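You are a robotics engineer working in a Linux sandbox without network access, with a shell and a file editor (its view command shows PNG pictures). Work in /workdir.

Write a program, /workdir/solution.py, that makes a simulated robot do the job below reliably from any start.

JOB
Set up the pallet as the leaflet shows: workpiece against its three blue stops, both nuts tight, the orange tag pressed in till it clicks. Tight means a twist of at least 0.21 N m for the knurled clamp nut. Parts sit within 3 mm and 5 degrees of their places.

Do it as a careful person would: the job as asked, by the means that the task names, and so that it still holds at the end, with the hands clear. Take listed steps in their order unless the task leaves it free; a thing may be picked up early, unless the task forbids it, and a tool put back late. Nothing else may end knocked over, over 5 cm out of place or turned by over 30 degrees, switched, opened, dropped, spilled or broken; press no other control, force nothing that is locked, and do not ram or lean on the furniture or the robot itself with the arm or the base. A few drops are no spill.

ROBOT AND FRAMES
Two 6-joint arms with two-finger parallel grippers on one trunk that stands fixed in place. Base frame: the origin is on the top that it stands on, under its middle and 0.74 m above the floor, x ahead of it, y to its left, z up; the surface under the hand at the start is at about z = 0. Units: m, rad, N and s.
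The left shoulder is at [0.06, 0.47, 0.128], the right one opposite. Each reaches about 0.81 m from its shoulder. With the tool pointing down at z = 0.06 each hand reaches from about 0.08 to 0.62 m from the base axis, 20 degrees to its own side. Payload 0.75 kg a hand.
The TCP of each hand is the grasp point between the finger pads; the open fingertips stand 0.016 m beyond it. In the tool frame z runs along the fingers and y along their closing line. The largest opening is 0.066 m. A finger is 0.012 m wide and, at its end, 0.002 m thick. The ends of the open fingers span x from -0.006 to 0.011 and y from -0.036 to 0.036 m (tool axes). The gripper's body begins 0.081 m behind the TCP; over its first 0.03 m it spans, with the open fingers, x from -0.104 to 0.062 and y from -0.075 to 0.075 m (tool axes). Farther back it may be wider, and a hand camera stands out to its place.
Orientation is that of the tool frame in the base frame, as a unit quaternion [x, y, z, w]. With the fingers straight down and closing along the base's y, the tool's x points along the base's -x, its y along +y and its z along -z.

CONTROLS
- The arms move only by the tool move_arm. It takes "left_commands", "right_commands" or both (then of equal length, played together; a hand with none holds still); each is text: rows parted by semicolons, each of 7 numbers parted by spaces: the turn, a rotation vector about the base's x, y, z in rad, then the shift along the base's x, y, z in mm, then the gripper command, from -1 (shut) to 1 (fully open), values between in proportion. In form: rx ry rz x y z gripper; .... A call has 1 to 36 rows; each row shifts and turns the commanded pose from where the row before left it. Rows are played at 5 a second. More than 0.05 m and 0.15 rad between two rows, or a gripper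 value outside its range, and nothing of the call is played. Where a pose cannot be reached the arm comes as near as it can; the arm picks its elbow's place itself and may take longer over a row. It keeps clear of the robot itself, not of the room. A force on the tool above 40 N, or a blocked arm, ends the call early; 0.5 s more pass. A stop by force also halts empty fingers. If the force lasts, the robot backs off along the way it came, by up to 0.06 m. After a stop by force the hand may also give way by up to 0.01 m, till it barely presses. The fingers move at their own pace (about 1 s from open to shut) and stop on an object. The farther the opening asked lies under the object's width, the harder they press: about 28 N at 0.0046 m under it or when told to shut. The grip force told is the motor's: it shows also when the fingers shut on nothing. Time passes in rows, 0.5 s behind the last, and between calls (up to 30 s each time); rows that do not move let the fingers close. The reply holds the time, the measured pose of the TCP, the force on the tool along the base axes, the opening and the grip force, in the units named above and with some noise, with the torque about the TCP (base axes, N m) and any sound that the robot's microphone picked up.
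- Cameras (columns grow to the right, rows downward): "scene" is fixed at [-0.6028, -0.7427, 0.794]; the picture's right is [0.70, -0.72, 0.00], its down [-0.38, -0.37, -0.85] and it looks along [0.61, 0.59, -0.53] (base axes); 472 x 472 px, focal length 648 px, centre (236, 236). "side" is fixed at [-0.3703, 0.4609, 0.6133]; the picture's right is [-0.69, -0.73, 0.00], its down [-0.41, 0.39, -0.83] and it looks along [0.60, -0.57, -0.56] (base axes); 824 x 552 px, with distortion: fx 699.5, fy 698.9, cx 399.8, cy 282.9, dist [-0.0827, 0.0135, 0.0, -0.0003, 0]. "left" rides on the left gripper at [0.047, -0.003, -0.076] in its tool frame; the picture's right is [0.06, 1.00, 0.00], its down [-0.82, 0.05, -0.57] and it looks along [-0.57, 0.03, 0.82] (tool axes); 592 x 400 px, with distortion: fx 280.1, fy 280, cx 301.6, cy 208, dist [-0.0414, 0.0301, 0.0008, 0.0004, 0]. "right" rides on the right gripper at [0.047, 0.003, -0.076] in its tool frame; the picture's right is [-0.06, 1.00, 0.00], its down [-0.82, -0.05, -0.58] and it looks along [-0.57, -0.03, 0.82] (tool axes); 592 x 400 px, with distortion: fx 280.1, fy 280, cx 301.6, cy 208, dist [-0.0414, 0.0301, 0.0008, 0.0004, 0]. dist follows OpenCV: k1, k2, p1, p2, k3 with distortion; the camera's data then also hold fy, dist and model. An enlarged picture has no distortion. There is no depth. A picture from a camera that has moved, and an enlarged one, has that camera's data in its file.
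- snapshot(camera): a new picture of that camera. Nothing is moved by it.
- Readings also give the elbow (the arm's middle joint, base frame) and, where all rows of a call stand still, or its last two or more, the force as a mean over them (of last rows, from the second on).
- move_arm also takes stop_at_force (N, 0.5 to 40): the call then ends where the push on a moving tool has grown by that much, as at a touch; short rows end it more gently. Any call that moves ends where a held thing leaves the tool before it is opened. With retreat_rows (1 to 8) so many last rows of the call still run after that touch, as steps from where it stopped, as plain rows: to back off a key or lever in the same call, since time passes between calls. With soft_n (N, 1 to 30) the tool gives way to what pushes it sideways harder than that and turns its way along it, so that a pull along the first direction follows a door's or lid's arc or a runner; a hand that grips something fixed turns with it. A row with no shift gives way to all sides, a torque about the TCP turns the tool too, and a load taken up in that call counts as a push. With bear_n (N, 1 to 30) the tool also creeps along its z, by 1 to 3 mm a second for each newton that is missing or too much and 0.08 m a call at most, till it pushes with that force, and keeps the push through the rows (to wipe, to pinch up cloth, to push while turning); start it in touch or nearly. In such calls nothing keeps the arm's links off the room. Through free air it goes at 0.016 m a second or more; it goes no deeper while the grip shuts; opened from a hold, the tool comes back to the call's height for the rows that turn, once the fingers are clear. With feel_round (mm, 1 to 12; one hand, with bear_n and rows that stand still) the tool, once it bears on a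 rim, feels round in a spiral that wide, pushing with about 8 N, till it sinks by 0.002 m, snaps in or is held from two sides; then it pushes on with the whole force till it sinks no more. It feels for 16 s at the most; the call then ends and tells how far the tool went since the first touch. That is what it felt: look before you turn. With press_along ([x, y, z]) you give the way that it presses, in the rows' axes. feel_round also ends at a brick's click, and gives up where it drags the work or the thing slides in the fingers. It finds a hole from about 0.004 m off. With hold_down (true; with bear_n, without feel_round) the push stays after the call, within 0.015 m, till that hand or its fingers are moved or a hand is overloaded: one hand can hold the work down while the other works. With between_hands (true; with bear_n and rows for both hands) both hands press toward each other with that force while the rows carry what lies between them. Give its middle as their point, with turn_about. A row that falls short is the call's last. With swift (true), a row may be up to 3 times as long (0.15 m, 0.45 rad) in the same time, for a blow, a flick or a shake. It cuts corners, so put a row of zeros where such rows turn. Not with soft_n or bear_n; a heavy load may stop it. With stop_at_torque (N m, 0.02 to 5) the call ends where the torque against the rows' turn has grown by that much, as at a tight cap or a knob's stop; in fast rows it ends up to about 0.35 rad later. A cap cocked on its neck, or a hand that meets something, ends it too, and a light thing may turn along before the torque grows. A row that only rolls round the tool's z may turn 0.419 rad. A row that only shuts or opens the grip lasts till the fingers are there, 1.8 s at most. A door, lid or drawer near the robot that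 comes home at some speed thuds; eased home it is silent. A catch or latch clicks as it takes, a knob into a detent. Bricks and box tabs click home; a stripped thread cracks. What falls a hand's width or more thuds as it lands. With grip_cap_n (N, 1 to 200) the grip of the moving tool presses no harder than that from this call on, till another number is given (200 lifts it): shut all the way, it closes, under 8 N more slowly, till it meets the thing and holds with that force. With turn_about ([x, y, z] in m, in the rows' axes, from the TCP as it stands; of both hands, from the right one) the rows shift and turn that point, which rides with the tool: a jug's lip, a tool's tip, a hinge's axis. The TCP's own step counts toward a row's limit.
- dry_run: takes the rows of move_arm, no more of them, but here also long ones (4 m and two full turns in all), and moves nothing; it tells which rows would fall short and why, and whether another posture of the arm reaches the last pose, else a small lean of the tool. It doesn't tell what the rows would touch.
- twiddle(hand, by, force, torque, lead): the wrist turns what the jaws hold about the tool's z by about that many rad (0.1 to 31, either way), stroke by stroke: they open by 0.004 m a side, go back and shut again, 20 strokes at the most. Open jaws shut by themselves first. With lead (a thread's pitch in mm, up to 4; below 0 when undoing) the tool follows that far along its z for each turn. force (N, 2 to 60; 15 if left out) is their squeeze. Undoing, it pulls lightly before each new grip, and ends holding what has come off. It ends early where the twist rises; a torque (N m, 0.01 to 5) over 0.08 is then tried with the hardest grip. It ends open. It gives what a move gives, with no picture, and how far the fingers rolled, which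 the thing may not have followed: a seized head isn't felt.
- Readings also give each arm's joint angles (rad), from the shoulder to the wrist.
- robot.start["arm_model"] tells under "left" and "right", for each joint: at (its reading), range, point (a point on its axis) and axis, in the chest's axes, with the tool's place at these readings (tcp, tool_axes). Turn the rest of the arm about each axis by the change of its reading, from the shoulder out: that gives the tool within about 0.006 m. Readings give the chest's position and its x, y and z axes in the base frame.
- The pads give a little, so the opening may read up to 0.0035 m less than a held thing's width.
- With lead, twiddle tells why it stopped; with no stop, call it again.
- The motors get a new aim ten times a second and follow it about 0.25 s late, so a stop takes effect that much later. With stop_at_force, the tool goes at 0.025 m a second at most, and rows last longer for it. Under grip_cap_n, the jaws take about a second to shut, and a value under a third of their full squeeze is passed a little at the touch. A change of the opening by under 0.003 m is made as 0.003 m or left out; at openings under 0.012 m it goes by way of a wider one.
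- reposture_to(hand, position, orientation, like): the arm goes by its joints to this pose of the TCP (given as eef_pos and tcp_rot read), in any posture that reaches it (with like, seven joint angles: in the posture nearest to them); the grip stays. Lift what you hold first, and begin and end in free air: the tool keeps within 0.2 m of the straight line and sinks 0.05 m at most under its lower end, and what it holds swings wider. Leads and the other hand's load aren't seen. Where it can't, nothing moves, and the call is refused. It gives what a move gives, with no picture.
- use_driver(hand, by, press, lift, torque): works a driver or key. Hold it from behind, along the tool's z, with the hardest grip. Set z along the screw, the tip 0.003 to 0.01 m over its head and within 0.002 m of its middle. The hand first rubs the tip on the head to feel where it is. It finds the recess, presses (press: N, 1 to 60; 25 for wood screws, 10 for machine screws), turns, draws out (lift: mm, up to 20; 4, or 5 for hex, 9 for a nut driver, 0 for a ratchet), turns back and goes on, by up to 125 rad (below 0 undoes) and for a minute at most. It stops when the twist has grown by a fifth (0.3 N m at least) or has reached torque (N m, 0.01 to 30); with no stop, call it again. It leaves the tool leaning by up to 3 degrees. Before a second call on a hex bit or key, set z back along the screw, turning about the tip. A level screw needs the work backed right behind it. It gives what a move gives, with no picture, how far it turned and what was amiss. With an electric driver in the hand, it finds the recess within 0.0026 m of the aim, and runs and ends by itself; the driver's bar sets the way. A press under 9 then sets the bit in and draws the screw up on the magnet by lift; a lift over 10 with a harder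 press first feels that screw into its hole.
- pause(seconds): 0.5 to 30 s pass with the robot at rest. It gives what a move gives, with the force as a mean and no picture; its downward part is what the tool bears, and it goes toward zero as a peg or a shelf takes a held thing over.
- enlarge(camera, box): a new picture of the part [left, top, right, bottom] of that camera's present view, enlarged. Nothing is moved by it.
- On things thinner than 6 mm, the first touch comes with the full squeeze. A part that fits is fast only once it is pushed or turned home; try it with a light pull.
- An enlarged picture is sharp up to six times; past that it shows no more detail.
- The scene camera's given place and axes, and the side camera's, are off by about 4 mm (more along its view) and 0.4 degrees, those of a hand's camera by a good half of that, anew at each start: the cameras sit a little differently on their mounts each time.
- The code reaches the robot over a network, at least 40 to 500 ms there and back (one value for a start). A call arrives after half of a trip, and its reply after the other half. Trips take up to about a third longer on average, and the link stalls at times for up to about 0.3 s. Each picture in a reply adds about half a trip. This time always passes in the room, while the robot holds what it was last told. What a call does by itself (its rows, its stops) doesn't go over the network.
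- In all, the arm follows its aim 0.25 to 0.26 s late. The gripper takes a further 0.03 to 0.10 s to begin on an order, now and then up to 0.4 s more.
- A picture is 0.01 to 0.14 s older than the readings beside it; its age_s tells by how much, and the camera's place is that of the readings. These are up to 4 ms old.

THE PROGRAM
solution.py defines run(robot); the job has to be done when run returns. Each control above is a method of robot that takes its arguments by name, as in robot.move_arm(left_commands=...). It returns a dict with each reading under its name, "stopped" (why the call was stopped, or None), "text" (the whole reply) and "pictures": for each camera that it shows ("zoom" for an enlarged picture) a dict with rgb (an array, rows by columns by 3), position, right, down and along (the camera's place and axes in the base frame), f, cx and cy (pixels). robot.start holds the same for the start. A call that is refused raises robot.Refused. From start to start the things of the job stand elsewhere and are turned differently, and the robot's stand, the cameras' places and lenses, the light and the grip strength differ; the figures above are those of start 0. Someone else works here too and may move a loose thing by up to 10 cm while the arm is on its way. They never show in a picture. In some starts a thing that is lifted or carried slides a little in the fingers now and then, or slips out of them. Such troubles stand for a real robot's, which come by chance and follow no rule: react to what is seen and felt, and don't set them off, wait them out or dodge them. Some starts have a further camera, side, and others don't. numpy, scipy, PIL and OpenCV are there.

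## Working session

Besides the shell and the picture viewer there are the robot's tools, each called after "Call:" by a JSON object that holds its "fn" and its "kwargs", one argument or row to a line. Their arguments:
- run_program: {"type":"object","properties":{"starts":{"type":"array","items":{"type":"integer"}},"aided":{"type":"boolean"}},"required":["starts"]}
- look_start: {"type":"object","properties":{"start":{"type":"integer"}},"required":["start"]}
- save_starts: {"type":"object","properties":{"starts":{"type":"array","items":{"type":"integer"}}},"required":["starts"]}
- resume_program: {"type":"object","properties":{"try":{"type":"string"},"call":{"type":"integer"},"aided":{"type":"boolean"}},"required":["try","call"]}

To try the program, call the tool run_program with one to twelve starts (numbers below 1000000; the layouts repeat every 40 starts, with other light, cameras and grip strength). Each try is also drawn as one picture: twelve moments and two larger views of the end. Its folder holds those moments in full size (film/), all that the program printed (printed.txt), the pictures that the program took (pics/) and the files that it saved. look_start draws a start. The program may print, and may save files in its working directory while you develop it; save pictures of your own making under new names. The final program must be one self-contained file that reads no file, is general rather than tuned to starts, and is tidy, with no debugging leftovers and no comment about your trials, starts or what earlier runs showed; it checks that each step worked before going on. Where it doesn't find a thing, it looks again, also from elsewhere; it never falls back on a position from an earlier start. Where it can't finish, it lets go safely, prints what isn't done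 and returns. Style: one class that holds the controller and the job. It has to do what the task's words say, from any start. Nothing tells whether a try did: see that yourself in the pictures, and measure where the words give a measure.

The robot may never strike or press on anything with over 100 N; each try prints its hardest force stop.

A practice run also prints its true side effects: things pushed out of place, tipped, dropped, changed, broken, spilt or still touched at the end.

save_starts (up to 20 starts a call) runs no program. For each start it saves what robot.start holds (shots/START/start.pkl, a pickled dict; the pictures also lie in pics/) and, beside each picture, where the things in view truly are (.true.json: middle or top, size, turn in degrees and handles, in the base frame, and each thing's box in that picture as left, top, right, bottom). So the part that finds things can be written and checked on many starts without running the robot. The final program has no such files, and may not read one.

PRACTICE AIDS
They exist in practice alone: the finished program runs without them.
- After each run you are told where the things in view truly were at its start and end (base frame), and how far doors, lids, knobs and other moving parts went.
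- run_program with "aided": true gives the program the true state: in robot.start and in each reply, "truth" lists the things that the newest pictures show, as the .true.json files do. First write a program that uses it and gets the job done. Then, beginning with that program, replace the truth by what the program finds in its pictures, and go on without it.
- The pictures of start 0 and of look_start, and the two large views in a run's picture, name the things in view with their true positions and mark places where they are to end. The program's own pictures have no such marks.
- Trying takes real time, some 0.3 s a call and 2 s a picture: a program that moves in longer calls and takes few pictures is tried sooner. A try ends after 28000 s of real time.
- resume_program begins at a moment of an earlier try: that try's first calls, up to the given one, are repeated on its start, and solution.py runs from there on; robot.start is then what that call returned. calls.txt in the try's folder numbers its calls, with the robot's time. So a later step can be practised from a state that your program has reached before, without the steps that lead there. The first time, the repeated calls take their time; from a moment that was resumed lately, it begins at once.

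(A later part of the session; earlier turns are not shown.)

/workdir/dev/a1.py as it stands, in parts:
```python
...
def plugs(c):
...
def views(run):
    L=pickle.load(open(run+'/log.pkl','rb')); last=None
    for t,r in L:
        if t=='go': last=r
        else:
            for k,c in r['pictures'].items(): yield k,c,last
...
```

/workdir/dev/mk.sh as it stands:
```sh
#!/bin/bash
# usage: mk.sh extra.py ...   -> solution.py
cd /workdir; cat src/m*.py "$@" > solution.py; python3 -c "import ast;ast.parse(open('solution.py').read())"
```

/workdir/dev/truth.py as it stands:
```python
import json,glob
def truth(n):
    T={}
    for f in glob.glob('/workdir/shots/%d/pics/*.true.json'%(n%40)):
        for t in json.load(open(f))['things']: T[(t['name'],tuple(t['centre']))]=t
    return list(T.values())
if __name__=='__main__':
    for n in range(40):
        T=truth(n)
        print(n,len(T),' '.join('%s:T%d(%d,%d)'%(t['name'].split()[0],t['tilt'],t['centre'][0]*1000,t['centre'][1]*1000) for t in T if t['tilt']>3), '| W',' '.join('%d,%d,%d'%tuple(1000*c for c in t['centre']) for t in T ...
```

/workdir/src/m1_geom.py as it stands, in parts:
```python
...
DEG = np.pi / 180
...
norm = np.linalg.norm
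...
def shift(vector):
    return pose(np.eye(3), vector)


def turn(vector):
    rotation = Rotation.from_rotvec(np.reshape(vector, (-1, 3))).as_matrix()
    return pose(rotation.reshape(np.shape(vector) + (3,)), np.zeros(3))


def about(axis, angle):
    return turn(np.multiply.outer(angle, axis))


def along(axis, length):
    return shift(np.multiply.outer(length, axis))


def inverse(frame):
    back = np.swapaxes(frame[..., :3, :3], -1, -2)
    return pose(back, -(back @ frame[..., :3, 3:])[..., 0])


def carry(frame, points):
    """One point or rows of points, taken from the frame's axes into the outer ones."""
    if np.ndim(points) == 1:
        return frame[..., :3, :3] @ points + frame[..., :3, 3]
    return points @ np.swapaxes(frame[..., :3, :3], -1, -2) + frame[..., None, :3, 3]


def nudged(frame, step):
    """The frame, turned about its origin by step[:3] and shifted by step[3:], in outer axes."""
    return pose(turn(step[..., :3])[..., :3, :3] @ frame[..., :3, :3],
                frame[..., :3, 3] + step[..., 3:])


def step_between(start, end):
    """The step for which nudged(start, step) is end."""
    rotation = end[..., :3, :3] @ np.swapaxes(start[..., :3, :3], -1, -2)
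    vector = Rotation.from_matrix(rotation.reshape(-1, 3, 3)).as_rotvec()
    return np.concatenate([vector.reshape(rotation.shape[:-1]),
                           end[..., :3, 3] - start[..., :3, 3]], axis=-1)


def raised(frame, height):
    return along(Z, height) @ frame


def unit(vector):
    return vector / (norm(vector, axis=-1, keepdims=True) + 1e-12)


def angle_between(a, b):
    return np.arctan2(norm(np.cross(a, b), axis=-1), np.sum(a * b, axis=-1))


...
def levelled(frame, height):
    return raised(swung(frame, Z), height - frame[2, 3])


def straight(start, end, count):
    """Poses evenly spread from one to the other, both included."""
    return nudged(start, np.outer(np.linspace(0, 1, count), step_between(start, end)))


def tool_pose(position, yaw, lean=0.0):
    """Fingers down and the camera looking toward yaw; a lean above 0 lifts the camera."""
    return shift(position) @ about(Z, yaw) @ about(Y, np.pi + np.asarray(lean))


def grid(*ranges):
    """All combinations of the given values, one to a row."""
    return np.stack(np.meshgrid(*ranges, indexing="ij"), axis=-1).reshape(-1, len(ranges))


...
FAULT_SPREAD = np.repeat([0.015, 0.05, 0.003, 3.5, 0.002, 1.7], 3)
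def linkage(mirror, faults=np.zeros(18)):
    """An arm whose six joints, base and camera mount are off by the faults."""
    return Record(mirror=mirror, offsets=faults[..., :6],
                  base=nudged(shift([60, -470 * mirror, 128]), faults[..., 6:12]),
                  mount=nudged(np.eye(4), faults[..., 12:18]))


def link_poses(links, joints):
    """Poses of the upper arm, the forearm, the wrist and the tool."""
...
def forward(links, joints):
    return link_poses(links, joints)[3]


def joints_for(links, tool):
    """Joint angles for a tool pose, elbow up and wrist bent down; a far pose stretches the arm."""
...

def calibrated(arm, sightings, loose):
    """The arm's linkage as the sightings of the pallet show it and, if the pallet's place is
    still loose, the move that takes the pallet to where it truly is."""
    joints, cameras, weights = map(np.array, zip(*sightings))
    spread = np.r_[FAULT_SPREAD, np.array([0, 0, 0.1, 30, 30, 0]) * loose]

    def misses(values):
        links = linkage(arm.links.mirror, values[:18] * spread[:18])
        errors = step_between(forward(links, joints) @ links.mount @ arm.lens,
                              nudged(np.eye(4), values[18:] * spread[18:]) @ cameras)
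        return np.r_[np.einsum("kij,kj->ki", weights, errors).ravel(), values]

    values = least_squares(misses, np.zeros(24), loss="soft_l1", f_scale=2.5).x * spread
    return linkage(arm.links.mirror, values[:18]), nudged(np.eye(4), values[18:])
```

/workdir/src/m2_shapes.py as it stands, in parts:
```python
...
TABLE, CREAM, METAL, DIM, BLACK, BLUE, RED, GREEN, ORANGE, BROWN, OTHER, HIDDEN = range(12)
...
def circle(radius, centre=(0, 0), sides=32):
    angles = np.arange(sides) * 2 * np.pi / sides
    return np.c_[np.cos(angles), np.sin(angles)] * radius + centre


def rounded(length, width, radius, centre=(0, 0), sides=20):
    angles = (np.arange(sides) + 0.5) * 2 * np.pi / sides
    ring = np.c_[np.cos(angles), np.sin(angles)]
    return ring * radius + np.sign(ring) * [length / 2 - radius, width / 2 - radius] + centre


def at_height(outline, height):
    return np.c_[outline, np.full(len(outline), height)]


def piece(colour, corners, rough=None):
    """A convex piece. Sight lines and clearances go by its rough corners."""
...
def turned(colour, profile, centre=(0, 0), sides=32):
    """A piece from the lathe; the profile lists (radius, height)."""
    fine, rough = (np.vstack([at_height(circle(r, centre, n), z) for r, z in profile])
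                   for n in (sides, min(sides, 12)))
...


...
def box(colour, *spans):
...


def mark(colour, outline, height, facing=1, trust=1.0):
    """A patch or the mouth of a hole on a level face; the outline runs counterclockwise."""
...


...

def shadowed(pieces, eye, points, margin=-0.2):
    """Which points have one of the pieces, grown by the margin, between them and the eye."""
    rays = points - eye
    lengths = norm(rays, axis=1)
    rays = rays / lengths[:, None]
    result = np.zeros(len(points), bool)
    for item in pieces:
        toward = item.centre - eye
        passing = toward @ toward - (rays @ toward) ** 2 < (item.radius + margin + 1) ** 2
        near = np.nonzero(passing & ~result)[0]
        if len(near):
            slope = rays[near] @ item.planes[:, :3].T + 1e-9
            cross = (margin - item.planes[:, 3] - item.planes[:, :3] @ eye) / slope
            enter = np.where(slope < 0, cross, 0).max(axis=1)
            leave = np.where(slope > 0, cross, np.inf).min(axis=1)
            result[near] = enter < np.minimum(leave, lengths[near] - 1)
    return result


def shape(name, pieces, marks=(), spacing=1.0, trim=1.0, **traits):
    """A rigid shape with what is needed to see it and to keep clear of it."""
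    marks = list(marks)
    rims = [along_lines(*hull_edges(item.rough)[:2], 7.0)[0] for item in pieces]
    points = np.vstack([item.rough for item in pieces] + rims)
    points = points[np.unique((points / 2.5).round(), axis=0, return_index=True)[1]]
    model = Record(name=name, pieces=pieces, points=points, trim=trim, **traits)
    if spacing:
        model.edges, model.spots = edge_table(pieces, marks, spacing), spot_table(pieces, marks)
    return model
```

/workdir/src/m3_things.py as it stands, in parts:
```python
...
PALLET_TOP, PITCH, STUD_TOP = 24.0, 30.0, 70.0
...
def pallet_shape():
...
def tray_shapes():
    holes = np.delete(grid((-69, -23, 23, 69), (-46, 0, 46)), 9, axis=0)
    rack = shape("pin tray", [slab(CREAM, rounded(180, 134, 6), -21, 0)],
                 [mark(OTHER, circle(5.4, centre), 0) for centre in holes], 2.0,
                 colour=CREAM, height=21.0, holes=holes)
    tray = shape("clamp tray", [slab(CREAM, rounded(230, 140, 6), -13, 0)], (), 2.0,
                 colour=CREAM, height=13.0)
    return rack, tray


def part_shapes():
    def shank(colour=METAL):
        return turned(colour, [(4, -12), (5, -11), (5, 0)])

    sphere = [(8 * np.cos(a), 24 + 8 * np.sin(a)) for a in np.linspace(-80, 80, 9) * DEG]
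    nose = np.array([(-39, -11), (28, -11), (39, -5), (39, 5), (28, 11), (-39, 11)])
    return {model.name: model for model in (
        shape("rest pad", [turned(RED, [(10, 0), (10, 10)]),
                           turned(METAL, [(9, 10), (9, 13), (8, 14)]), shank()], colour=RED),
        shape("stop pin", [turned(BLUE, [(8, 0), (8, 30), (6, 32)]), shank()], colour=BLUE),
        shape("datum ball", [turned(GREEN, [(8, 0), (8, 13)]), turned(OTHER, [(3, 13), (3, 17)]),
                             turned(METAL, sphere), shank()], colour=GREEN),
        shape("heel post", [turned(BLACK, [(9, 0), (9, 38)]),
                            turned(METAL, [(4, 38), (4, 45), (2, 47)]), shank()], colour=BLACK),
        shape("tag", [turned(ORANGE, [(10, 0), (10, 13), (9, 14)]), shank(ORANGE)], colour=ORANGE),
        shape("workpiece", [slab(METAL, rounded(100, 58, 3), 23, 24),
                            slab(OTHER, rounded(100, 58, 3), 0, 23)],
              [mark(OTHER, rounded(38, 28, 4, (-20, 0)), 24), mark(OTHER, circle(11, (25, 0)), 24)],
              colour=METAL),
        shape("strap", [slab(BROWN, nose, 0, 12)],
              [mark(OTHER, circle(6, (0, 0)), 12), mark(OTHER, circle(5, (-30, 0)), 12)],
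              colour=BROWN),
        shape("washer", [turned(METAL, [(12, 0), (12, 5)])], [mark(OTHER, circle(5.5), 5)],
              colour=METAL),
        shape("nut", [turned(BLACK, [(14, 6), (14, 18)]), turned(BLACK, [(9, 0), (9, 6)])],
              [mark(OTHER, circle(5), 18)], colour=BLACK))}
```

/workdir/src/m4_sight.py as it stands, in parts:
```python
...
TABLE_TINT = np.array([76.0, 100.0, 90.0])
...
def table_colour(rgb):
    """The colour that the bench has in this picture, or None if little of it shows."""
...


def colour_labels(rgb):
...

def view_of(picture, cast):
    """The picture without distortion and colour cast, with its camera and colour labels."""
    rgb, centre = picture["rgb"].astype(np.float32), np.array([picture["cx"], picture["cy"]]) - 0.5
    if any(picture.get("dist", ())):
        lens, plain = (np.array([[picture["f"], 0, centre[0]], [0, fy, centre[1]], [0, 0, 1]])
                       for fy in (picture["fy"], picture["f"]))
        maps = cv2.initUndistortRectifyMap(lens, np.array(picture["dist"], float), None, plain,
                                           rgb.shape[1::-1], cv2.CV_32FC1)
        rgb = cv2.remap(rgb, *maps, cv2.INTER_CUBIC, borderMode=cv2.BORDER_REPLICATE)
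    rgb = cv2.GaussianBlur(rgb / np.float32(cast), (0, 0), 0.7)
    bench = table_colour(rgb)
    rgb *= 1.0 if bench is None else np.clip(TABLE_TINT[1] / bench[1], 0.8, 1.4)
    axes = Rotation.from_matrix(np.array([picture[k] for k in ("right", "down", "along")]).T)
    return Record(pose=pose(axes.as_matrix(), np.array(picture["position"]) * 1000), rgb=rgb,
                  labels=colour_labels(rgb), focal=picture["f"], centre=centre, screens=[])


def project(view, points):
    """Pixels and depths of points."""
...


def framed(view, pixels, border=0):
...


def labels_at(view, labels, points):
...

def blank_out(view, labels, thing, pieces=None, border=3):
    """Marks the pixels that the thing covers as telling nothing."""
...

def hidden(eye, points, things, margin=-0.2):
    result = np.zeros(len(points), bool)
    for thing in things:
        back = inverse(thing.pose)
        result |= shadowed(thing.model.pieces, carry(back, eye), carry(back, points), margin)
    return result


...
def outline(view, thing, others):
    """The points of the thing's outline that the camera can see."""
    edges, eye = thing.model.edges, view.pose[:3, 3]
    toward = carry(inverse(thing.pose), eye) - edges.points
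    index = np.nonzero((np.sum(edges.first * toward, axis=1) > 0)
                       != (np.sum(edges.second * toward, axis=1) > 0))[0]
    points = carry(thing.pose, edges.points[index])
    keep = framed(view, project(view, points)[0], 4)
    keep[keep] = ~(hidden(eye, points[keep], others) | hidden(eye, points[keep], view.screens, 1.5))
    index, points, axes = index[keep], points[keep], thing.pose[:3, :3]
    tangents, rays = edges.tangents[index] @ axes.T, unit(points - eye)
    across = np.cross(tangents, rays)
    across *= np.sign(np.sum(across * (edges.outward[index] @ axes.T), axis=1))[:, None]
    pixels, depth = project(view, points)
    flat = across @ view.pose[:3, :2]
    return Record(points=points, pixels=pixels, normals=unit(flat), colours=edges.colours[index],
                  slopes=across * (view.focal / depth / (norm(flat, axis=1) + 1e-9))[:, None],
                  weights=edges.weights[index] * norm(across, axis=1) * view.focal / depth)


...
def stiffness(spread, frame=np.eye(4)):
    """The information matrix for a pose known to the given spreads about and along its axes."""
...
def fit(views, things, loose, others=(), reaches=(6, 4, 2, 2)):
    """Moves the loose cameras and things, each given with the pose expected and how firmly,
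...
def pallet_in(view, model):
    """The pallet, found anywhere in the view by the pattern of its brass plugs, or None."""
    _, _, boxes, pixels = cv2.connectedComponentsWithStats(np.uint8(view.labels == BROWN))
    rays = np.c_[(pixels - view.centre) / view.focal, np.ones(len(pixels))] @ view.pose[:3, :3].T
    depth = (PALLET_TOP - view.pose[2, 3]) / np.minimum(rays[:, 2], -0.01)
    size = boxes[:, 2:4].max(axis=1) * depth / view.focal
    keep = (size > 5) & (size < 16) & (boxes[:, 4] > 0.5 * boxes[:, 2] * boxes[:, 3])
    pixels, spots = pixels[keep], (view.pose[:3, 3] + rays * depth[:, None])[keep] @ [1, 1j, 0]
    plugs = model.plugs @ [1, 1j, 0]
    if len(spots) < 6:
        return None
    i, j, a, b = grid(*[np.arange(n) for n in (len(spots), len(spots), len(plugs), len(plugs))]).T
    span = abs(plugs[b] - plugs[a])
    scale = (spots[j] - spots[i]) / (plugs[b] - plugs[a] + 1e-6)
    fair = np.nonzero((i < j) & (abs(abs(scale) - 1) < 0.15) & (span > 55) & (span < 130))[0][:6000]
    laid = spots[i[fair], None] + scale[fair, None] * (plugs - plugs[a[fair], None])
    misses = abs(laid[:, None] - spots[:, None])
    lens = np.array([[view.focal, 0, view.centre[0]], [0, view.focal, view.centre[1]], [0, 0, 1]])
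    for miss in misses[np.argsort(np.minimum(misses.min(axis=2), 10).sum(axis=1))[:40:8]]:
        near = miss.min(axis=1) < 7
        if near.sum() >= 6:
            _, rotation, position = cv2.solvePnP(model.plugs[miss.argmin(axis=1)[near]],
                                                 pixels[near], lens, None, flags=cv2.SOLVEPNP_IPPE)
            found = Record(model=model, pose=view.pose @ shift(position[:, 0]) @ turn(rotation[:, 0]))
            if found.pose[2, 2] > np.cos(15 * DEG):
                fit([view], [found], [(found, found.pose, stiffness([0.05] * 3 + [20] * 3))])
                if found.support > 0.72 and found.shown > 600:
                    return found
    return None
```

```bash
cd /workdir && python3 - <<'E'
s=open('src/m1_geom.py').read()
a=s.index('def calibrated(')
s=s[:a]+'''def calibrate(arms, loose):
    """Gives each arm the linkage that its sightings of the pallet show. While the pallet's own
    place is loose, this also tells the move that takes it to where it truly is."""
    spread = np.r_[FAULT_SPREAD, FAULT_SPREAD, np.array([0, 0, 0.1, 30, 30, 0]) * loose]
    records = [list(map(np.array, zip(*arm.sightings))) for arm in arms]

    def misses(scaled):
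        values, result = scaled * spread, [scaled]
        for arm, faults, record in zip(arms, values[:36].reshape(2, 18), records):
            arm.links = linkage(arm.links.mirror, faults)
            if record:
                joints, cameras, weights = record
                errors = step_between(forward(arm.links, joints) @ arm.links.mount @ arm.lens,
                                      nudged(np.eye(4), values[36:]) @ cameras)
                result.append(np.einsum("kij,kj->ki", weights, errors).ravel())
        return np.concatenate(result)

    best = least_squares(misses, np.zeros(42), loss="soft_l1", f_scale=2.5, ftol=1e-4).x
    misses(best)
    return nudged(np.eye(4), best[36:] * spread[36:])
'''
open('src/m1_geom.py','w').write(s)

s=open('src/m4_sight.py').read()
s=s.replace("focal=picture[\"f\"], centre=centre, screens=[])","focal=picture[\"f\"], centre=centre)")
s=s.replace('''    axes = Rotation.from_matrix(np.array([picture[k] for k in ("right", "down", "along")]).T)
    return Record(pose=pose(axes.as_matrix(), np.array(picture["position"]) * 1000), rgb=rgb,
                  labels=colour_labels(rgb), focal=picture["f"], centre=centre)
''','''    return Record(pose=camera_of(picture), rgb=rgb, labels=colour_labels(rgb), focal=picture["f"],
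                  centre=centre)
''')
s=s.replace('''def view_of(picture, cast):''','''def camera_of(picture):
    axes = Rotation.from_matrix(np.array([picture[k] for k in ("right", "down", "along")]).T)
    return pose(axes.as_matrix(), np.array(picture["position"]) * 1000)


def view_of(picture, cast):''')
s=s.replace('''    keep = framed(view, project(view, points)[0], 4)
    keep[keep] = ~(hidden(eye, points[keep], others) | hidden(eye, points[keep], view.screens, 1.5))
''','''    keep = framed(view, project(view, points)[0], 4)
    keep &= labels_at(view, view.labels, points) != HIDDEN
    keep[keep] = ~hidden(eye, points[keep], others)
''')
s=s.replace('''def hidden(eye, points, things, margin=-0.2):
    result = np.zeros(len(points), bool)
    for thing in things:
        back = inverse(thing.pose)
        result |= shadowed(thing.model.pieces, carry(back, eye), carry(back, points), margin)
    return result
''','''def hidden(eye, points, things):
    result, rays = np.zeros(len(points), bool), unit(points - eye)
    for thing in things:
        toward = carry(thing.pose, thing.model.centre) - eye
        if np.any(toward @ toward - (rays @ toward) ** 2 < thing.model.radius ** 2):
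            back = inverse(thing.pose)
            result |= shadowed(thing.model.pieces, carry(back, eye), carry(back, points))
    return result
''')
open('src/m4_sight.py','w').write(s)

s=open('src/m2_shapes.py').read()
s=s.replace('''    model = Record(name=name, pieces=pieces, points=points, trim=trim, **traits)
''','''    centre = (points.min(axis=0) + points.max(axis=0)) / 2
    model = Record(name=name, pieces=pieces, points=points, trim=trim, centre=centre,
                   radius=norm(points - centre, axis=1).max(), **traits)
''')
s=s.replace('''def shadowed(pieces, eye, points, margin=-0.2):
    """Which points have one of the pieces, grown by the margin, between them and the eye."""''','''def shadowed(pieces, eye, points):
    """Which points have one of the pieces between them and the eye."""''')
s=s.replace("(item.radius + margin + 1) ** 2","item.radius ** 2").replace("(margin - item.planes[:, 3] -","(-0.2 - item.planes[:, 3] -")
open('src/m2_shapes.py','w').write(s)

s=open('src/m3_things.py').read()
s=s.replace("rounded(230, 140, 6)","rounded(230, 150, 6)")
s=s.replace("nose = np.array([(-39, -11), (28, -11), (39, -5), (39, 5), (28, 11), (-39, 11)])","nose = np.array([(-39, -11), (28, -11), (38, -6), (38, 6), (28, 11), (-39, 11)])")
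s=s.replace("mark(OTHER, rounded(38, 28, 4, (-20, 0)), 24), mark(OTHER, circle(11, (25, 0)), 24)","mark(OTHER, rounded(40, 29, 5, (-22, 7)), 24), mark(OTHER, circle(12, (26, 7)), 24)")
s=s.replace("mark(OTHER, circle(6, (0, 0)), 12), mark(OTHER, circle(5, (-30, 0)), 12)","mark(OTHER, circle(6.3), 12), mark(OTHER, circle(5.3, (-30, 0)), 12)")
open('src/m3_things.py','w').write(s)
E
cat > src/m5_room.py <<'E'


# ---------------------------------------------------------------- keeping clear

FINGERTIP = np.array([3.5, 0.0, 16.0])
FULL_GAP = 66
SIDE_WALL, BACK_WALL = 560.0, 570.0
JOINT_LIMITS = np.array([[0.0, -1.0, 0.5, -2.4, 0.35, -2.9], [2.9, 1.15, 2.6, 2.4, 2.1, 2.9]])


@lru_cache(maxsize=None)
def hand_shape(gap):
    """The gripper in its tool frame; the first four pieces are the fingers."""
    fingers = []
    for side in (-1, 1):
        blade = [(x, side * (gap / 2 + y), FINGERTIP[2] - s) for s in (0, 60)
                 for x in (-1.6 - 0.43 * s, 8.7 + 0.17 * s) for y in (0.093 * s, 1.7 + 0.44 * s)]
        fingers += [piece(OTHER, blade),
                    box(OTHER, (-32, 27), side * (gap / 2 + np.array([5, 28])), (-75, -42))]
    return shape("hand", fingers + [
        box(OTHER, (-35, 35), (-76, 76), (-102, -75)), box(OTHER, (35, 62), (-16, 16), (-100, -70)),
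        box(OTHER, (-108, -35), (-22, 22), (-140, -86)),
        box(OTHER, (-38, 38), (-38, 38), (-200, -102))], spacing=0)


def robot_body():
    """The trunk with its leaning mast, and the feet of both arms."""
    mast = np.vstack([at_height(circle(26, centre, 8), z)
                      for centre, z in (((0, 0), 80), ((-170, 0), 600))])
    feet = [turned(OTHER, [(95, 0), (95, 45), (60, 160)], (60, y)) for y in (-470, 470)]
    return [Record(pose=np.eye(4), model=shape("robot", pieces, spacing=0)) for pieces in (
        [turned(OTHER, [(52, 0), (52, 45), (40, 95)]), piece(OTHER, mast)], feet[:1], feet[1:])]


def leaflet_shape(width=440):
    """The easel, from the middle of its foot, and the strip of bare bench before it."""
    easel = piece(METAL, [(x, y, z) for x, z in ((0, 0), (125, 255), (190, 0))
                          for y in (-width / 2, width / 2)])
    strips = [mark(TABLE, rounded(24, 60, 1, (-14, y)), 0) for y in range(-180, 181, 30)]
    return shape("leaflet", [easel], strips, 10.0, colour=METAL)


def distance_to(pieces, points):
    """A lower bound on how far the points are from the pieces; below zero inside."""
    return np.min([(points @ item.planes[:, :3].T + item.planes[:, 3]).max(axis=-1)
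                   for item in pieces], axis=0)


def clearance(model, frames, things, enough=20.0):
    """For each pose of the shape, its least distance from the things, up to what is enough."""
    frames = np.reshape(frames, (-1, 4, 4))
    least, backs = np.full(len(frames), enough), inverse(frames)
    for thing in things:
        index = np.nonzero((least > 0) & (distance_to(model.pieces, carry(backs, carry(
            thing.pose, thing.model.centre))) < thing.model.radius + least))[0]
        if not len(index):
            continue
        inward = backs[index] @ thing.pose
        outward = inverse(inward)
        for solid, other, there, back in ((model, thing.model, outward, inward),
                                          (thing.model, model, inward, outward)):
            for item in solid.pieces:
                centres = carry(there, item.centre)
                near = distance_to(other.pieces, centres) < item.radius + least[index]
                near &= least[index] > 0
                if near.any():
                    middle = centres[near].mean(axis=0)
                    reach = item.radius + enough + norm(centres[near] - middle, axis=1).max()
                    close = other.points[norm(other.points - middle, axis=1) < reach]
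                    if len(close):
                        gaps = distance_to([item], carry(back[near], close)).min(axis=1)
                        least[index[near]] = np.minimum(least[index[near]], gaps)
    return least


def lowest(model, frames):
    corners = np.vstack([item.rough for item in model.pieces])
    return carry(frames, corners)[..., 2].min(axis=-1)


def link_points(links, joints):
    """Points along the middle of the upper arm and the forearm."""
    upper, fore, _, _ = link_poses(links, joints)
    return np.concatenate([carry(upper, np.array([(0, 0, 150), (20, 0, 300), (60, 0, 300)])),
                           carry(fore, np.outer(np.arange(60, 301, 40), Z))], axis=-2)


def leeway(links, joints, tall):
    """How far the arm is from its limits, the walls and the tall things, roughly in radians."""
    points = link_points(links, joints)
    gaps = [SIDE_WALL - 42 - points[..., 1], BACK_WALL - 50 - points[..., 0], points[..., 2] - 110]
    gaps += [distance_to(thing.model.pieces, carry(inverse(thing.pose), points)) - 50
             for thing in tall]
    return np.minimum(np.minimum(joints - JOINT_LIMITS[0], JOINT_LIMITS[1] - joints).min(axis=-1),
                      np.min(gaps, axis=(0, -1)) / 150)
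E
cat > src/m8_job.py <<'E'


# ---------------------------------------------------------------- the controller and the job

SAG = np.array([0, -11, -7, 0, 0, 0]) / 1000  # how far ahead each joint must be told to go
SLACK = np.array([4.5, 8, 7, 1.5, 1.5, 2]) / 1000  # and how much more in the way that it turns
ZONES = {"left": ((10, 320), (50, 300)), "right": ((10, 320), (-360, -140))}
MIDDLE = ((80, 250), (-130, 50))


class PalletJob:
    """Drives both arms and sets up the pallet."""

    def __init__(self, robot):
        self.robot, self.dice = robot, np.random.default_rng(0)
        self.arms = [Record(name=name, plain=linkage(mirror), links=linkage(mirror), held=None,
                            grip=FULL_GAP, way=np.zeros(6), sightings=[], tints=[],
                            home=tool_pose([330, -380 * mirror, 260], 30 * DEG * mirror))
                     for name, mirror in (("left", -1), ("right", 1))]
        self.read(robot.start)
        for arm in self.arms:
            arm.lens = inverse(arm.reading) @ camera_of(robot.start["pictures"][arm.name])
            arm.command = tool_pose(arm.reading[:3, 3] + 8 * Z, 0)
        self.body = robot_body()
        self.leaflet = Record(model=leaflet_shape(600), pose=along(X, 310))
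        self.pallet, self.pallet_model, self.trays, self.parts = None, pallet_shape(), [], []

    # ------------------------------------------------------------ moving

    def read(self, reply):
        self.reply = reply
        for arm in self.arms:
            turned_as = forward(arm.plain, np.delete(reply[arm.name + "_joint angles"], 2))
            self.note(arm, pose(turned_as[:3, :3], np.array(reply[arm.name + "_eef_pos"]) * 1000))
            arm.gap = reply[arm.name + "_finger_gap"] * 1000

    @staticmethod
    def note(arm, reading):
        arm.reading, arm.joints = reading, joints_for(arm.plain, reading)
        arm.tool = forward(arm.links, arm.joints)

    def other(self, arm):
        return self.arms[arm is self.arms[0]]

    def tall_things(self):
        return self.body + [self.leaflet]

    def obstacles(self, arm, but=()):
        """All that this arm's hand could touch."""
        other = self.other(arm)
        things = self.tall_things() + self.trays + self.parts + [self.pallet] * bool(self.pallet)
        things.append(Record(model=hand_shape(round(other.gap)), pose=other.tool))
        return [thing for thing in things if all(thing is not own for own in (arm.held, *but))]

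    def free_room(self, arm, tools, gap, but=(), enough=20.0):
        """For each tool pose, how far the hand stays from all things; below 0 if out of reach."""
        hand = hand_shape(round(gap))
        room = np.minimum(lowest(hand, tools), enough)
        room[leeway(arm.links, joints_for(arm.links, tools), self.tall_things()) < 0] = -1
        fair = room > 0
        room[fair] = np.minimum(room[fair],
                                clearance(hand, tools[fair], self.obstacles(arm, but), enough))
        return room

    def send(self, arm, commands, **options):
        """Plays one row for each commanded pose."""
        rows = []
        for command in commands:
            step = step_between(arm.command, command)
            step /= max(1, norm(step[:3]) / 0.149, norm(step[3:]) / 49)
            arm.command = nudged(arm.command, step)
            rows.append(" ".join(f"{value:.6f}" for value in (*step, arm.grip / 33 - 1)))
        for first in range(0, len(rows), 36):
            self.read(self.robot.move_arm(**{arm.name + "_commands": ";".join(
                rows[first:first + 36])}, **options))
            if self.reply["stopped"]:
                arm.command = arm.reading
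                raise RuntimeError(f"the {arm.name} arm stopped: {self.reply['stopped']}")

    def play(self, arm, path, pace=1.0, trust=1.0):
        """Takes the arm along a path of joint angles, allowing for its sag and friction. In free
        air, where it ends tells how far off its command is."""
        steps = step_between(forward(arm.plain, path[:-1]), forward(arm.plain, path[1:]))
        marks = np.r_[0, np.cumsum(np.maximum(norm(steps[:, :3], axis=1) / 0.13,
                                              norm(steps[:, 3:], axis=1) / 42))] / pace
        shares = [1.0] if marks[-1] < 0.25 else [0.5] + [1] * int(marks[-1]) + [0.5, 0.15]
        commands, turned_at = [], arm.joints
        for mark_now in np.cumsum(shares) / np.sum(shares) * marks[-1]:
            joints = np.array([np.interp(mark_now, marks, column) for column in path.T])
            moved = abs(joints - turned_at) > 0.001
            arm.way = np.where(moved, np.sign(joints - turned_at), arm.way)
            turned_at = np.where(moved, joints, turned_at)
            commands.append(forward(arm.plain, joints + SAG + arm.way * SLACK))
        # A last small spin makes the controller take up even the finest step.
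        self.send(arm, commands[:-1] + [commands[-1] @ about(Z, 0.025), commands[-1]])
        error = step_between(arm.command, forward(arm.plain, arm.joints + SAG + arm.way * SLACK))
        if trust and (norm(error[:3]) > 0.2 or norm(error[3:]) > 30):
            raise RuntimeError(f"the {arm.name} arm fell short")
        arm.command = nudged(arm.command, error * trust)

    def glide(self, arm, goal, pace=0.5, trust=0.8):
        """A short straight move."""
        self.play(arm, joints_for(arm.links, straight(arm.tool, goal, 6)), pace, trust)

    def route(self, arm, goal):
        """A path of joint angles to the goal that keeps clear of all things, or None."""
        for height, stops in [(h, []) for h in (0, 130, 170, 230)] + [(230, [arm.home])]:
            first, last = (raised(end, max(height - end[2, 3], 0)) for end in (arm.tool, goal))
            corners = joints_for(arm.links, np.array([first, *stops, last]))
            path = np.vstack([joints_for(arm.links, straight(arm.tool, first, 4)),
                              *(np.linspace(a, b, 24) for a, b in zip(corners, corners[1:])),
                              joints_for(arm.links, straight(last, goal, 4))])
            tools = forward(arm.links, path)
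            hand, things = hand_shape(round(max(arm.gap, arm.grip))), self.obstacles(arm)
            floor = 0 if self.parts else 90
            room = np.minimum(clearance(hand, tools, things), lowest(hand, tools) - floor)
            if arm.held:
                room = np.minimum(room, clearance(arm.held.model, tools @ arm.hold, things))
            ease = leeway(arm.links, path, self.tall_things())
            away = [norm(tools[:, :3, 3] - tools[k, :3, 3], axis=1) / 4 + room[k] for k in (0, -1)]
            if (np.all(room > np.minimum(np.minimum(*away), 18) - 3)
                    and ease.min() > min(ease[0], ease[-1], 0) - 0.03):
                return path
        return None

    def travel(self, arm, goal):
        path = self.route(arm, goal)
        if path is None:
            raise RuntimeError(f"no clear way for the {arm.name} arm")
        self.play(arm, path)

    def park(self, arm):
        if norm(step_between(arm.tool, arm.home) * np.repeat([100, 1], 3)) > 30:
            self.travel(arm, arm.home)

    # ------------------------------------------------------------ looking

    def look(self, arm, points=None):
        """A view from the hand's camera, enlarged round the points if any are given."""
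        if points is None:
            picture = self.robot.snapshot(camera=arm.name)["pictures"][arm.name]
            bench = table_colour(picture["rgb"])
            arm.tints += [] if bench is None else [bench / bench[1]]
        else:
            pixels, _ = project(self.outlook(arm, arm.tool), points)
            size = np.array([592, 400])
            half = size / 2 * np.clip(max(np.ptp(pixels, axis=0) / size) * 1.3, 0.3, 1)
            middle = np.clip((pixels.min(axis=0) + pixels.max(axis=0)) / 2, half, size - half)
            picture = self.robot.enlarge(camera=arm.name, box=[
                int(edge) for edge in np.r_[middle - half, middle + half]])["pictures"]["zoom"]
        view = view_of(picture, np.median(arm.tints or [TABLE_TINT / 100], 0) / TABLE_TINT * 100)
        self.note(arm, view.pose @ inverse(arm.lens))
        view.arm, view.joints, view.pose = arm, arm.joints, self.outlook(arm, arm.tool).pose
        hand = Record(model=hand_shape(round(arm.gap)), pose=arm.tool)
        blank_out(view, view.labels, hand, hand.model.pieces[:4], round(view.focal / 35))
        return view

    def outlook(self, arm, tool):
        """What the hand's camera would have before it with the tool at this pose."""
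        picture = self.robot.start["pictures"][arm.name]
        return Record(pose=tool @ arm.links.mount @ arm.lens, focal=picture["f"],
                      centre=np.array([picture["cx"], picture["cy"]]))

    def viewpoints(self, arm, targets, count, distance=240):
        """Tool poses from which the targets are seen well and from many sides, in a short round."""
        yaw, slant, far = self.dice.uniform((-np.pi, 15 * DEG, 0.85), (np.pi, 45 * DEG, 1.2),
                                            (700, 3)).T
        sight = np.c_[np.sin(slant) * np.cos(yaw), np.sin(slant) * np.sin(yaw), -np.cos(slant)]
        eyes = targets[self.dice.integers(len(targets), size=700)] - sight * far[:, None] * distance
        tools = tool_pose(eyes, yaw, 18 * DEG - slant) @ shift(-arm.lens[:3, 3])
        tools = tools[lowest(hand_shape(FULL_GAP), tools) > (70 if self.parts else 115)]
        tools = tools[leeway(arm.links, joints_for(arm.links, tools), self.tall_things()) > 0.1]
        tools = tools[self.free_room(arm, tools, FULL_GAP, enough=35.0) > 30]
        cameras = self.outlook(arm, tools).pose
        local = carry(inverse(cameras), targets)
        across, down = np.moveaxis(local[..., :2] / np.maximum(local[..., 2:], 1), -1, 0)
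        worth = ((abs(across) < 0.95) & (down > -0.66) & (down < np.where(abs(across) < 0.2, 0.2, -0.26))
                 ) * np.minimum(1, distance * 1.1 / norm(local, axis=-1)) ** 2
        rays, wanted, chosen = unit(targets - cameras[:, None, :3, 3]), worth.copy(), []
        for _ in range(min(count, len(tools))):
            best = np.argmax(wanted.sum(axis=1))
            alike = np.exp(-(angle_between(rays, rays[best]) / 0.6) ** 2)
            wanted *= 1 - worth[best] * (0.4 + 0.6 * alike)
            wanted[best] = 0
            chosen.append(tools[best])
        return sorted(chosen, key=lambda tool: -np.copysign(1, arm.joints[5])
                      * joints_for(arm.links, tool)[5])

    def tour(self, arm, targets, count, distance=240):
        """Views of the targets from many sides."""
        self.park(self.other(arm))
        views, arm.grip = [], FULL_GAP
        for tool in self.viewpoints(arm, targets, count, distance):
            path = self.route(arm, tool)
            if path is not None:
                self.play(arm, path)
                views.append(self.look(arm))
        return views

    def sight_pallet(self, view):
        """Notes where the camera truly was, if the view shows the pallet."""
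        found = pallet_in(view, self.pallet_model)
        if found:
            self.pallet = self.pallet or Record(model=found.model,
                                                pose=levelled(found.pose, PALLET_TOP))
            true = Record(**{**vars(view), "pose": self.pallet.pose @ inverse(found.pose) @ view.pose})
            firmness = fit([true], [self.pallet], [(true, true.pose, stiffness([0.05] * 3 + [20] * 3))],
                           reaches=(2,))
            doubt = 3 * np.linalg.inv(firmness) + np.diag(np.repeat([0.0005, 0.3], 3) ** 2)
            view.arm.sightings.append((view.joints, true.pose,
                                       np.linalg.cholesky(np.linalg.inv(doubt)).T))

    def recalibrate(self, views, loose=False):
        move = calibrate(self.arms, loose)
        self.pallet.pose = move @ self.pallet.pose
        for arm in self.arms:
            arm.sightings = [(joints, move @ camera, weights)
                             for joints, camera, weights in arm.sightings]
            self.note(arm, arm.reading)
        for view in views:
            view.pose = self.outlook(view.arm, forward(view.arm.links, view.joints)).pose


def patch(spans, height=20):
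    """Points spread over a rectangle."""
    return at_height(grid(*[np.linspace(*span, 8) for span in spans]), height)
E
cat > dev/spy.py <<'E'


import pickle, time
class Spy:
    """Development only: logs every call and reply."""
    def __init__(s, robot):
        s.robot, s.log, s.start, s.Refused = robot, [], robot.start, robot.Refused
    def __getattr__(s, name):
        def call(**kw):
            r = getattr(s.robot, name)(**kw)
            s.log.append((name, kw, r))
            return r
        return call
def slim(v):
    return Record(**{k:(x.name if k=='arm' else np.clip(x,0,255).round().astype('u1') if k=='rgb' else x) for k,x in vars(v).items()})
E
cat > dev/t_sur2.py <<'E'
def run(robot):
    spy=Spy(robot); job=PalletJob(spy); views=[]
    try:
        for arm in job.arms:
            V=job.tour(arm,patch(MIDDLE),5)+job.tour(arm,patch(ZONES[arm.name]),7)
            for v in V: job.sight_pallet(v)
            views+=V
        job.recalibrate(views,True); job.park(job.arms[1])
        print([len(a.sightings) for a in job.arms],len(views),job.pallet.pose[:3,3].round(1),job.reply['clock'])
    finally:
        pickle.dump(dict(views=[slim(v) for v in views],pallet=job.pallet and job.pallet.pose,arms=job.arms,calls=[(n,k,{a:b for a,b in r.items() if a!='pictures'}) for n,k,r in spy.log]),open('log.pkl','wb'))
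E
cat > dev/fake.py <<'E'
# a stand-in robot for catching plain coding errors: follows commands exactly, returns the start pictures
import pickle,sys,time
src=open('/workdir/solution.py').read(); exec(compile(src,'solution.py','exec'))
class Fake:
    Refused=ValueError
    def __init__(s,n):
        s.start=pickle.load(open('/workdir/shots/%d/start.pkl'%n,'rb')); s.r=dict(s.start); s.cmd={}; s.lens={}; s.rows=0
        for h,m in(('left',-1),('right',1)):
            s.cmd[h]=tool_pose(np.array(s.r[h+'_eef_pos'])*1000+8*Z,0); s.lens[h]=inverse(forward(linkage(m),np.delete(s.r[h+'_joint angles'],2)))@camera_of(s.r['pictures'][h])
    def move_arm(s,**k):
        for h,m in(('left',-1),('right',1)):
            if h+'_commands' in k:
                for row in k[h+'_commands'].split(';'):
                    v=np.array(row.split(),float); s.cmd[h]=nudged(s.cmd[h],v[:6]); s.rows+=1
                q=joints_for(linkage(m),s.cmd[h])-SAG; s.r[h+'_joint angles']=np.insert(q,2,0); s.r[h+'_eef_pos']=forward(linkage(m),q)[:3,3]/1000; s.r[h+'_finger_gap']=(v[6]+1)*.033
        return dict(s.r)
    def snapshot(s,camera):
        p=dict(s.start['pictures'][camera]); T=forward(linkage(-1 if camera=='left' else 1),np.delete(s.r[camera+'_joint angles'],2))@s.lens[camera]
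        p.update(position=T[:3,3]/1000,right=T[:3,0],down=T[:3,1],along=T[:3,2]); return {'pictures':{camera:p,'zoom':p}}
    def enlarge(s,camera,box): return s.snapshot(camera)
import os; os.chdir('/tmp')
for n in map(int,sys.argv[1:]):
    f=Fake(n); t=time.time()
    try: run(f)
    except AttributeError as e: print(e)
    print(n,'rows',f.rows,'cpu',round(time.time()-t,1))
E
dev/mk.sh dev/spy.py dev/t_sur2.py && python3 dev/fake.py 0 5 8 23 39
```

```text
Traceback (most recent call last):
  File "/workdir/dev/fake.py", line 24, in <module>
    try: run(f)
         ~~~^^^
  File "solution.py", line 991, in run
  File "solution.py", line 946, in sight_pallet
  File "solution.py", line 644, in pallet_in
TypeError: 'NoneType' object is not subscriptable
```

```bash
cd /workdir && python3 - <<'E'
s=open('src/m4_sight.py').read()
a=s.index("        near = miss.min(axis=1) < 7")
s=s[:a]+'''        near = miss.min(axis=1) < 7
        chosen = model.plugs[miss.argmin(axis=1)[near]]
        if len(np.unique(chosen, axis=0)) >= 6:
            solved, rotation, position = cv2.solvePnP(chosen, pixels[near], lens, None,
                                                      flags=cv2.SOLVEPNP_IPPE)
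            if not solved or not np.isfinite(rotation).all():
                continue
            found = Record(model=model, pose=view.pose @ shift(position[:, 0]) @ turn(rotation[:, 0]))
            if found.pose[2, 2] > np.cos(15 * DEG) and abs(found.pose[2, 3] - PALLET_TOP) < 40:
                fit([view], [found], [(found, found.pose, stiffness([0.05] * 3 + [20] * 3))])
                if found.support > 0.72 and found.shown > 600:
                    return found
    return None
'''
open('src/m4_sight.py','w').write(s)
E
dev/mk.sh dev/spy.py dev/t_sur2.py && python3 dev/fake.py 0 5 8 23 39; python3 - <<'E'
exec(open('/workdir/dev/lib.py').read())
ims=[]
for n in range(40):
    T=truth(n); st=[t for t in T if 'strap' in t['name']]; w=[t for t in T if 'workp' in t['name']][0]
    print(n,[(int(t['centre'][0]*1000),int(t['centre'][1]*1000),int(t['centre'][2]*1000)) for t in st+[w]],end=' ; ' if n%2==0 else '\n')
E
```

```text
'NoneType' object has no attribute 'pose'
0 rows 293 cpu 2.9
'NoneType' object has no attribute 'pose'
5 rows 297 cpu 3.1
'NoneType' object has no attribute 'pose'
8 rows 289 cpu 2.8
'NoneType' object has no attribute 'pose'
23 rows 297 cpu 3.0
0 [(135, -217, 19), (129, -257, 19), (228, -285, 25)] ; 1 [(155, -260, 19), (146, -298, 19), (246, -303, 25)]
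2 [(170, -235, 19), (196, -323, 19), (266, -267, 25)] ; 3 [(161, -247, 19), (156, -287, 19), (257, -279, 25)]
4 [(139, -249, 19), (133, -288, 19), (243, -265, 25)] ; 5 [(91, -242, 19), (90, -282, 19), (190, -265, 25)]
6 [(143, -244, 19), (150, -283, 19), (244, -247, 25)] ; 7 [(171, -241, 19), (162, -280, 19), (263, -282, 25)]
8 [(175, -239, 19), (170, -279, 19), (271, -270, 25)] ; 9 [(135, -245, 19), (130, -284, 19), (230, -277, 25)]
10 [(108, -255, 19), (110, -295, 19), (211, -298, 25)] ; 11 [(150, -237, 19), (192, -321, 19), (249, -257, 25)]
12 [(166, -252, 19), (157, -291, 19), (258, -295, 25)] ; 13 [(100, -229, 19), (103, -269, 19), (200, -242, 25)]
14 [(139, -245, 19), (124, -283, 19), (223, -300, 25)] ; 15 [(115, -252, 19), (111, -292, 19), (206, -318, 25)]
16 [(156, -250, 19), (163, -290, 19), (257, -253, 25)] ; 17 [(168, -231, 19), (168, -271, 19), (267, -250, 25)]
18 [(177, -238, 19), (174, -278, 19), (266, -286, 25)] ; 19 [(149, -229, 19), (146, -269, 19), (247, -256, 25)]
20 [(161, -251, 19), (166, -290, 19), (262, -259, 25)] ; 21 [(158, -252, 19), (165, -291, 19), (259, -253, 25)]
22 [(156, -250, 19), (159, -290, 19), (256, -262, 25)] ; 23 [(166, -207, 19), (115, -285, 19), (216, -277, 25)]
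24 [(161, -252, 19), (153, -291, 19), (254, -290, 25)] ; 25 [(83, -245, 19), (85, -285, 19), (178, -232, 25)]
26 [(91, -230, 19), (92, -270, 19), (183, -259, 25)] ; 27 [(135, -253, 19), (127, -292, 19), (228, -290, 25)]
28 [(111, -250, 19), (109, -290, 19), (209, -274, 25)] ; 29 [(208, -241, 19), (89, -271, 19), (274, -277, 25)]
30 [(163, -249, 19), (165, -289, 19), (263, -265, 25)] ; 31 [(162, -248, 19), (165, -288, 19), (262, -260, 25)]
32 [(139, -256, 19), (134, -296, 19), (235, -288, 25)] ; 33 [(101, -246, 19), (96, -286, 19), (191, -248, 25)]
34 [(134, -246, 19), (133, -286, 19), (227, -298, 25)] ; 35 [(150, -224, 19), (150, -264, 19), (249, -244, 25)]
36 [(91, -240, 19), (94, -280, 19), (191, -250, 25)] ; 37 [(116, -239, 19), (113, -279, 19), (216, -303, 25)]
38 [(142, -239, 19), (135, -278, 19), (236, -276, 25)] ; 39 [(147, -253, 19), (136, -291, 19), (237, -300, 25)]Traceback (most recent call last):
  File "/workdir/dev/fake.py", line 24, in <module>
    try: run(f)
         ~~~^^^
  File "solution.py", line 993, in run
  File "solution.py", line 938, in tour
  File "solution.py", line 881, in park
  File "solution.py", line 876, in travel
RuntimeError: no clear way for the left arm
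```

```bash
cd /workdir && sed 's/^        return None\n\n    def travel//' solution.py > /dev/null; python3 - <<'E'
s=open('solution.py').read()
s=s.replace("            if (np.all(room > np.minimum","            if np.allclose(goal,arm.home): print(arm.name,height,arm.joints.round(2),arm.tool[:3,3].round(),room.min().round(),room.argmin(),room[[0,-1]].round(),ease.min().round(2),ease.argmin(),len(path))\n            if (np.all(room > np.minimum")
open('solution.py','w').write(s)
E
python3 dev/fake.py 39 2>&1 | head -12
```

```text
right 0 [ 0.86  0.    1.29 -0.    1.87  0.85] [ 286. -210.  311.] 20.0 0 [20. 20.] 0.23 0 32
left 0 [ 1.15  0.65  0.81 -0.16  2.    2.68] [276.  58. 175.] 14.0 14 [20. 20.] 0.1 0 32
left 130 [ 1.15  0.65  0.81 -0.16  2.    2.68] [276.  58. 175.] 14.0 14 [20. 20.] 0.1 0 32
left 170 [ 1.15  0.65  0.81 -0.16  2.    2.68] [276.  58. 175.] 14.0 14 [20. 20.] 0.1 0 32
left 230 [ 1.15  0.65  0.81 -0.16  2.    2.68] [276.  58. 175.] 20.0 0 [20. 20.] -0.17 3 32
left 230 [ 1.15  0.65  0.81 -0.16  2.    2.68] [276.  58. 175.] 20.0 0 [20. 20.] -0.17 3 56
Traceback (most recent call last):
  File "/workdir/dev/fake.py", line 24, in <module>
    try: run(f)
         ~~~^^^
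  File "solution.py", line 994, in run
  File "solution.py", line 939, in tour
```

```bash
cd /workdir && python3 - <<'E'
s=open('src/m8_job.py').read()
a=s.index("    def route(self"); b=s.index("    def travel(self")
s=s[:a]+'''    def route(self, arm, goal):
        """A path of joint angles to the goal that keeps clear of all things, or None."""
        hand, things = hand_shape(round(max(arm.gap, arm.grip))), self.obstacles(arm)
        for attempt, height in enumerate([0, 110, 150, 200] + [0, 110, 150] * 12):
            first, last = (raised(end, max(height - end[2, 3], 0)) for end in (arm.tool, goal))
            start, end = joints_for(arm.links, np.array([first, last]))
            detour = self.dice.normal((0, -0.2, 0, 0, 0, 0), 0.15) * (attempt > 3)
            shares = np.linspace(0, 1, 30)[:, None]
            path = np.vstack([joints_for(arm.links, straight(arm.tool, first, 5)),
                              start + (end - start) * shares + detour * np.sin(np.pi * shares),
                              joints_for(arm.links, straight(last, goal, 5))])
            ease, tools = leeway(arm.links, path, self.tall_things()), forward(arm.links, path)
            if ease.min() > min(ease[0], ease[-1], 0) - 0.03:
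                floor = 0 if self.parts else 90
                room = np.minimum(clearance(hand, tools, things), lowest(hand, tools) - floor)
                if arm.held:
                    room = np.minimum(room, clearance(arm.held.model, tools @ arm.hold, things))
                ends = [norm(tools[:, :3, 3] - tools[k, :3, 3], axis=1) / 5 + room[k] for k in (0, -1)]
                if np.all(room > np.minimum(np.minimum(*ends), 18 - attempt / 5) - 3):
                    return path
        return None

'''+s[b:]
open('src/m8_job.py','w').write(s)
E
dev/mk.sh dev/spy.py dev/t_sur2.py && python3 dev/fake.py 39 1 2 3 4 6 7 2>&1 | grep rows
```

```text
39 rows 300 cpu 2.4
1 rows 299 cpu 2.7
2 rows 295 cpu 2.7
3 rows 296 cpu 3.0
4 rows 292 cpu 3.4
6 rows 297 cpu 3.3
7 rows 296 cpu 3.4
```

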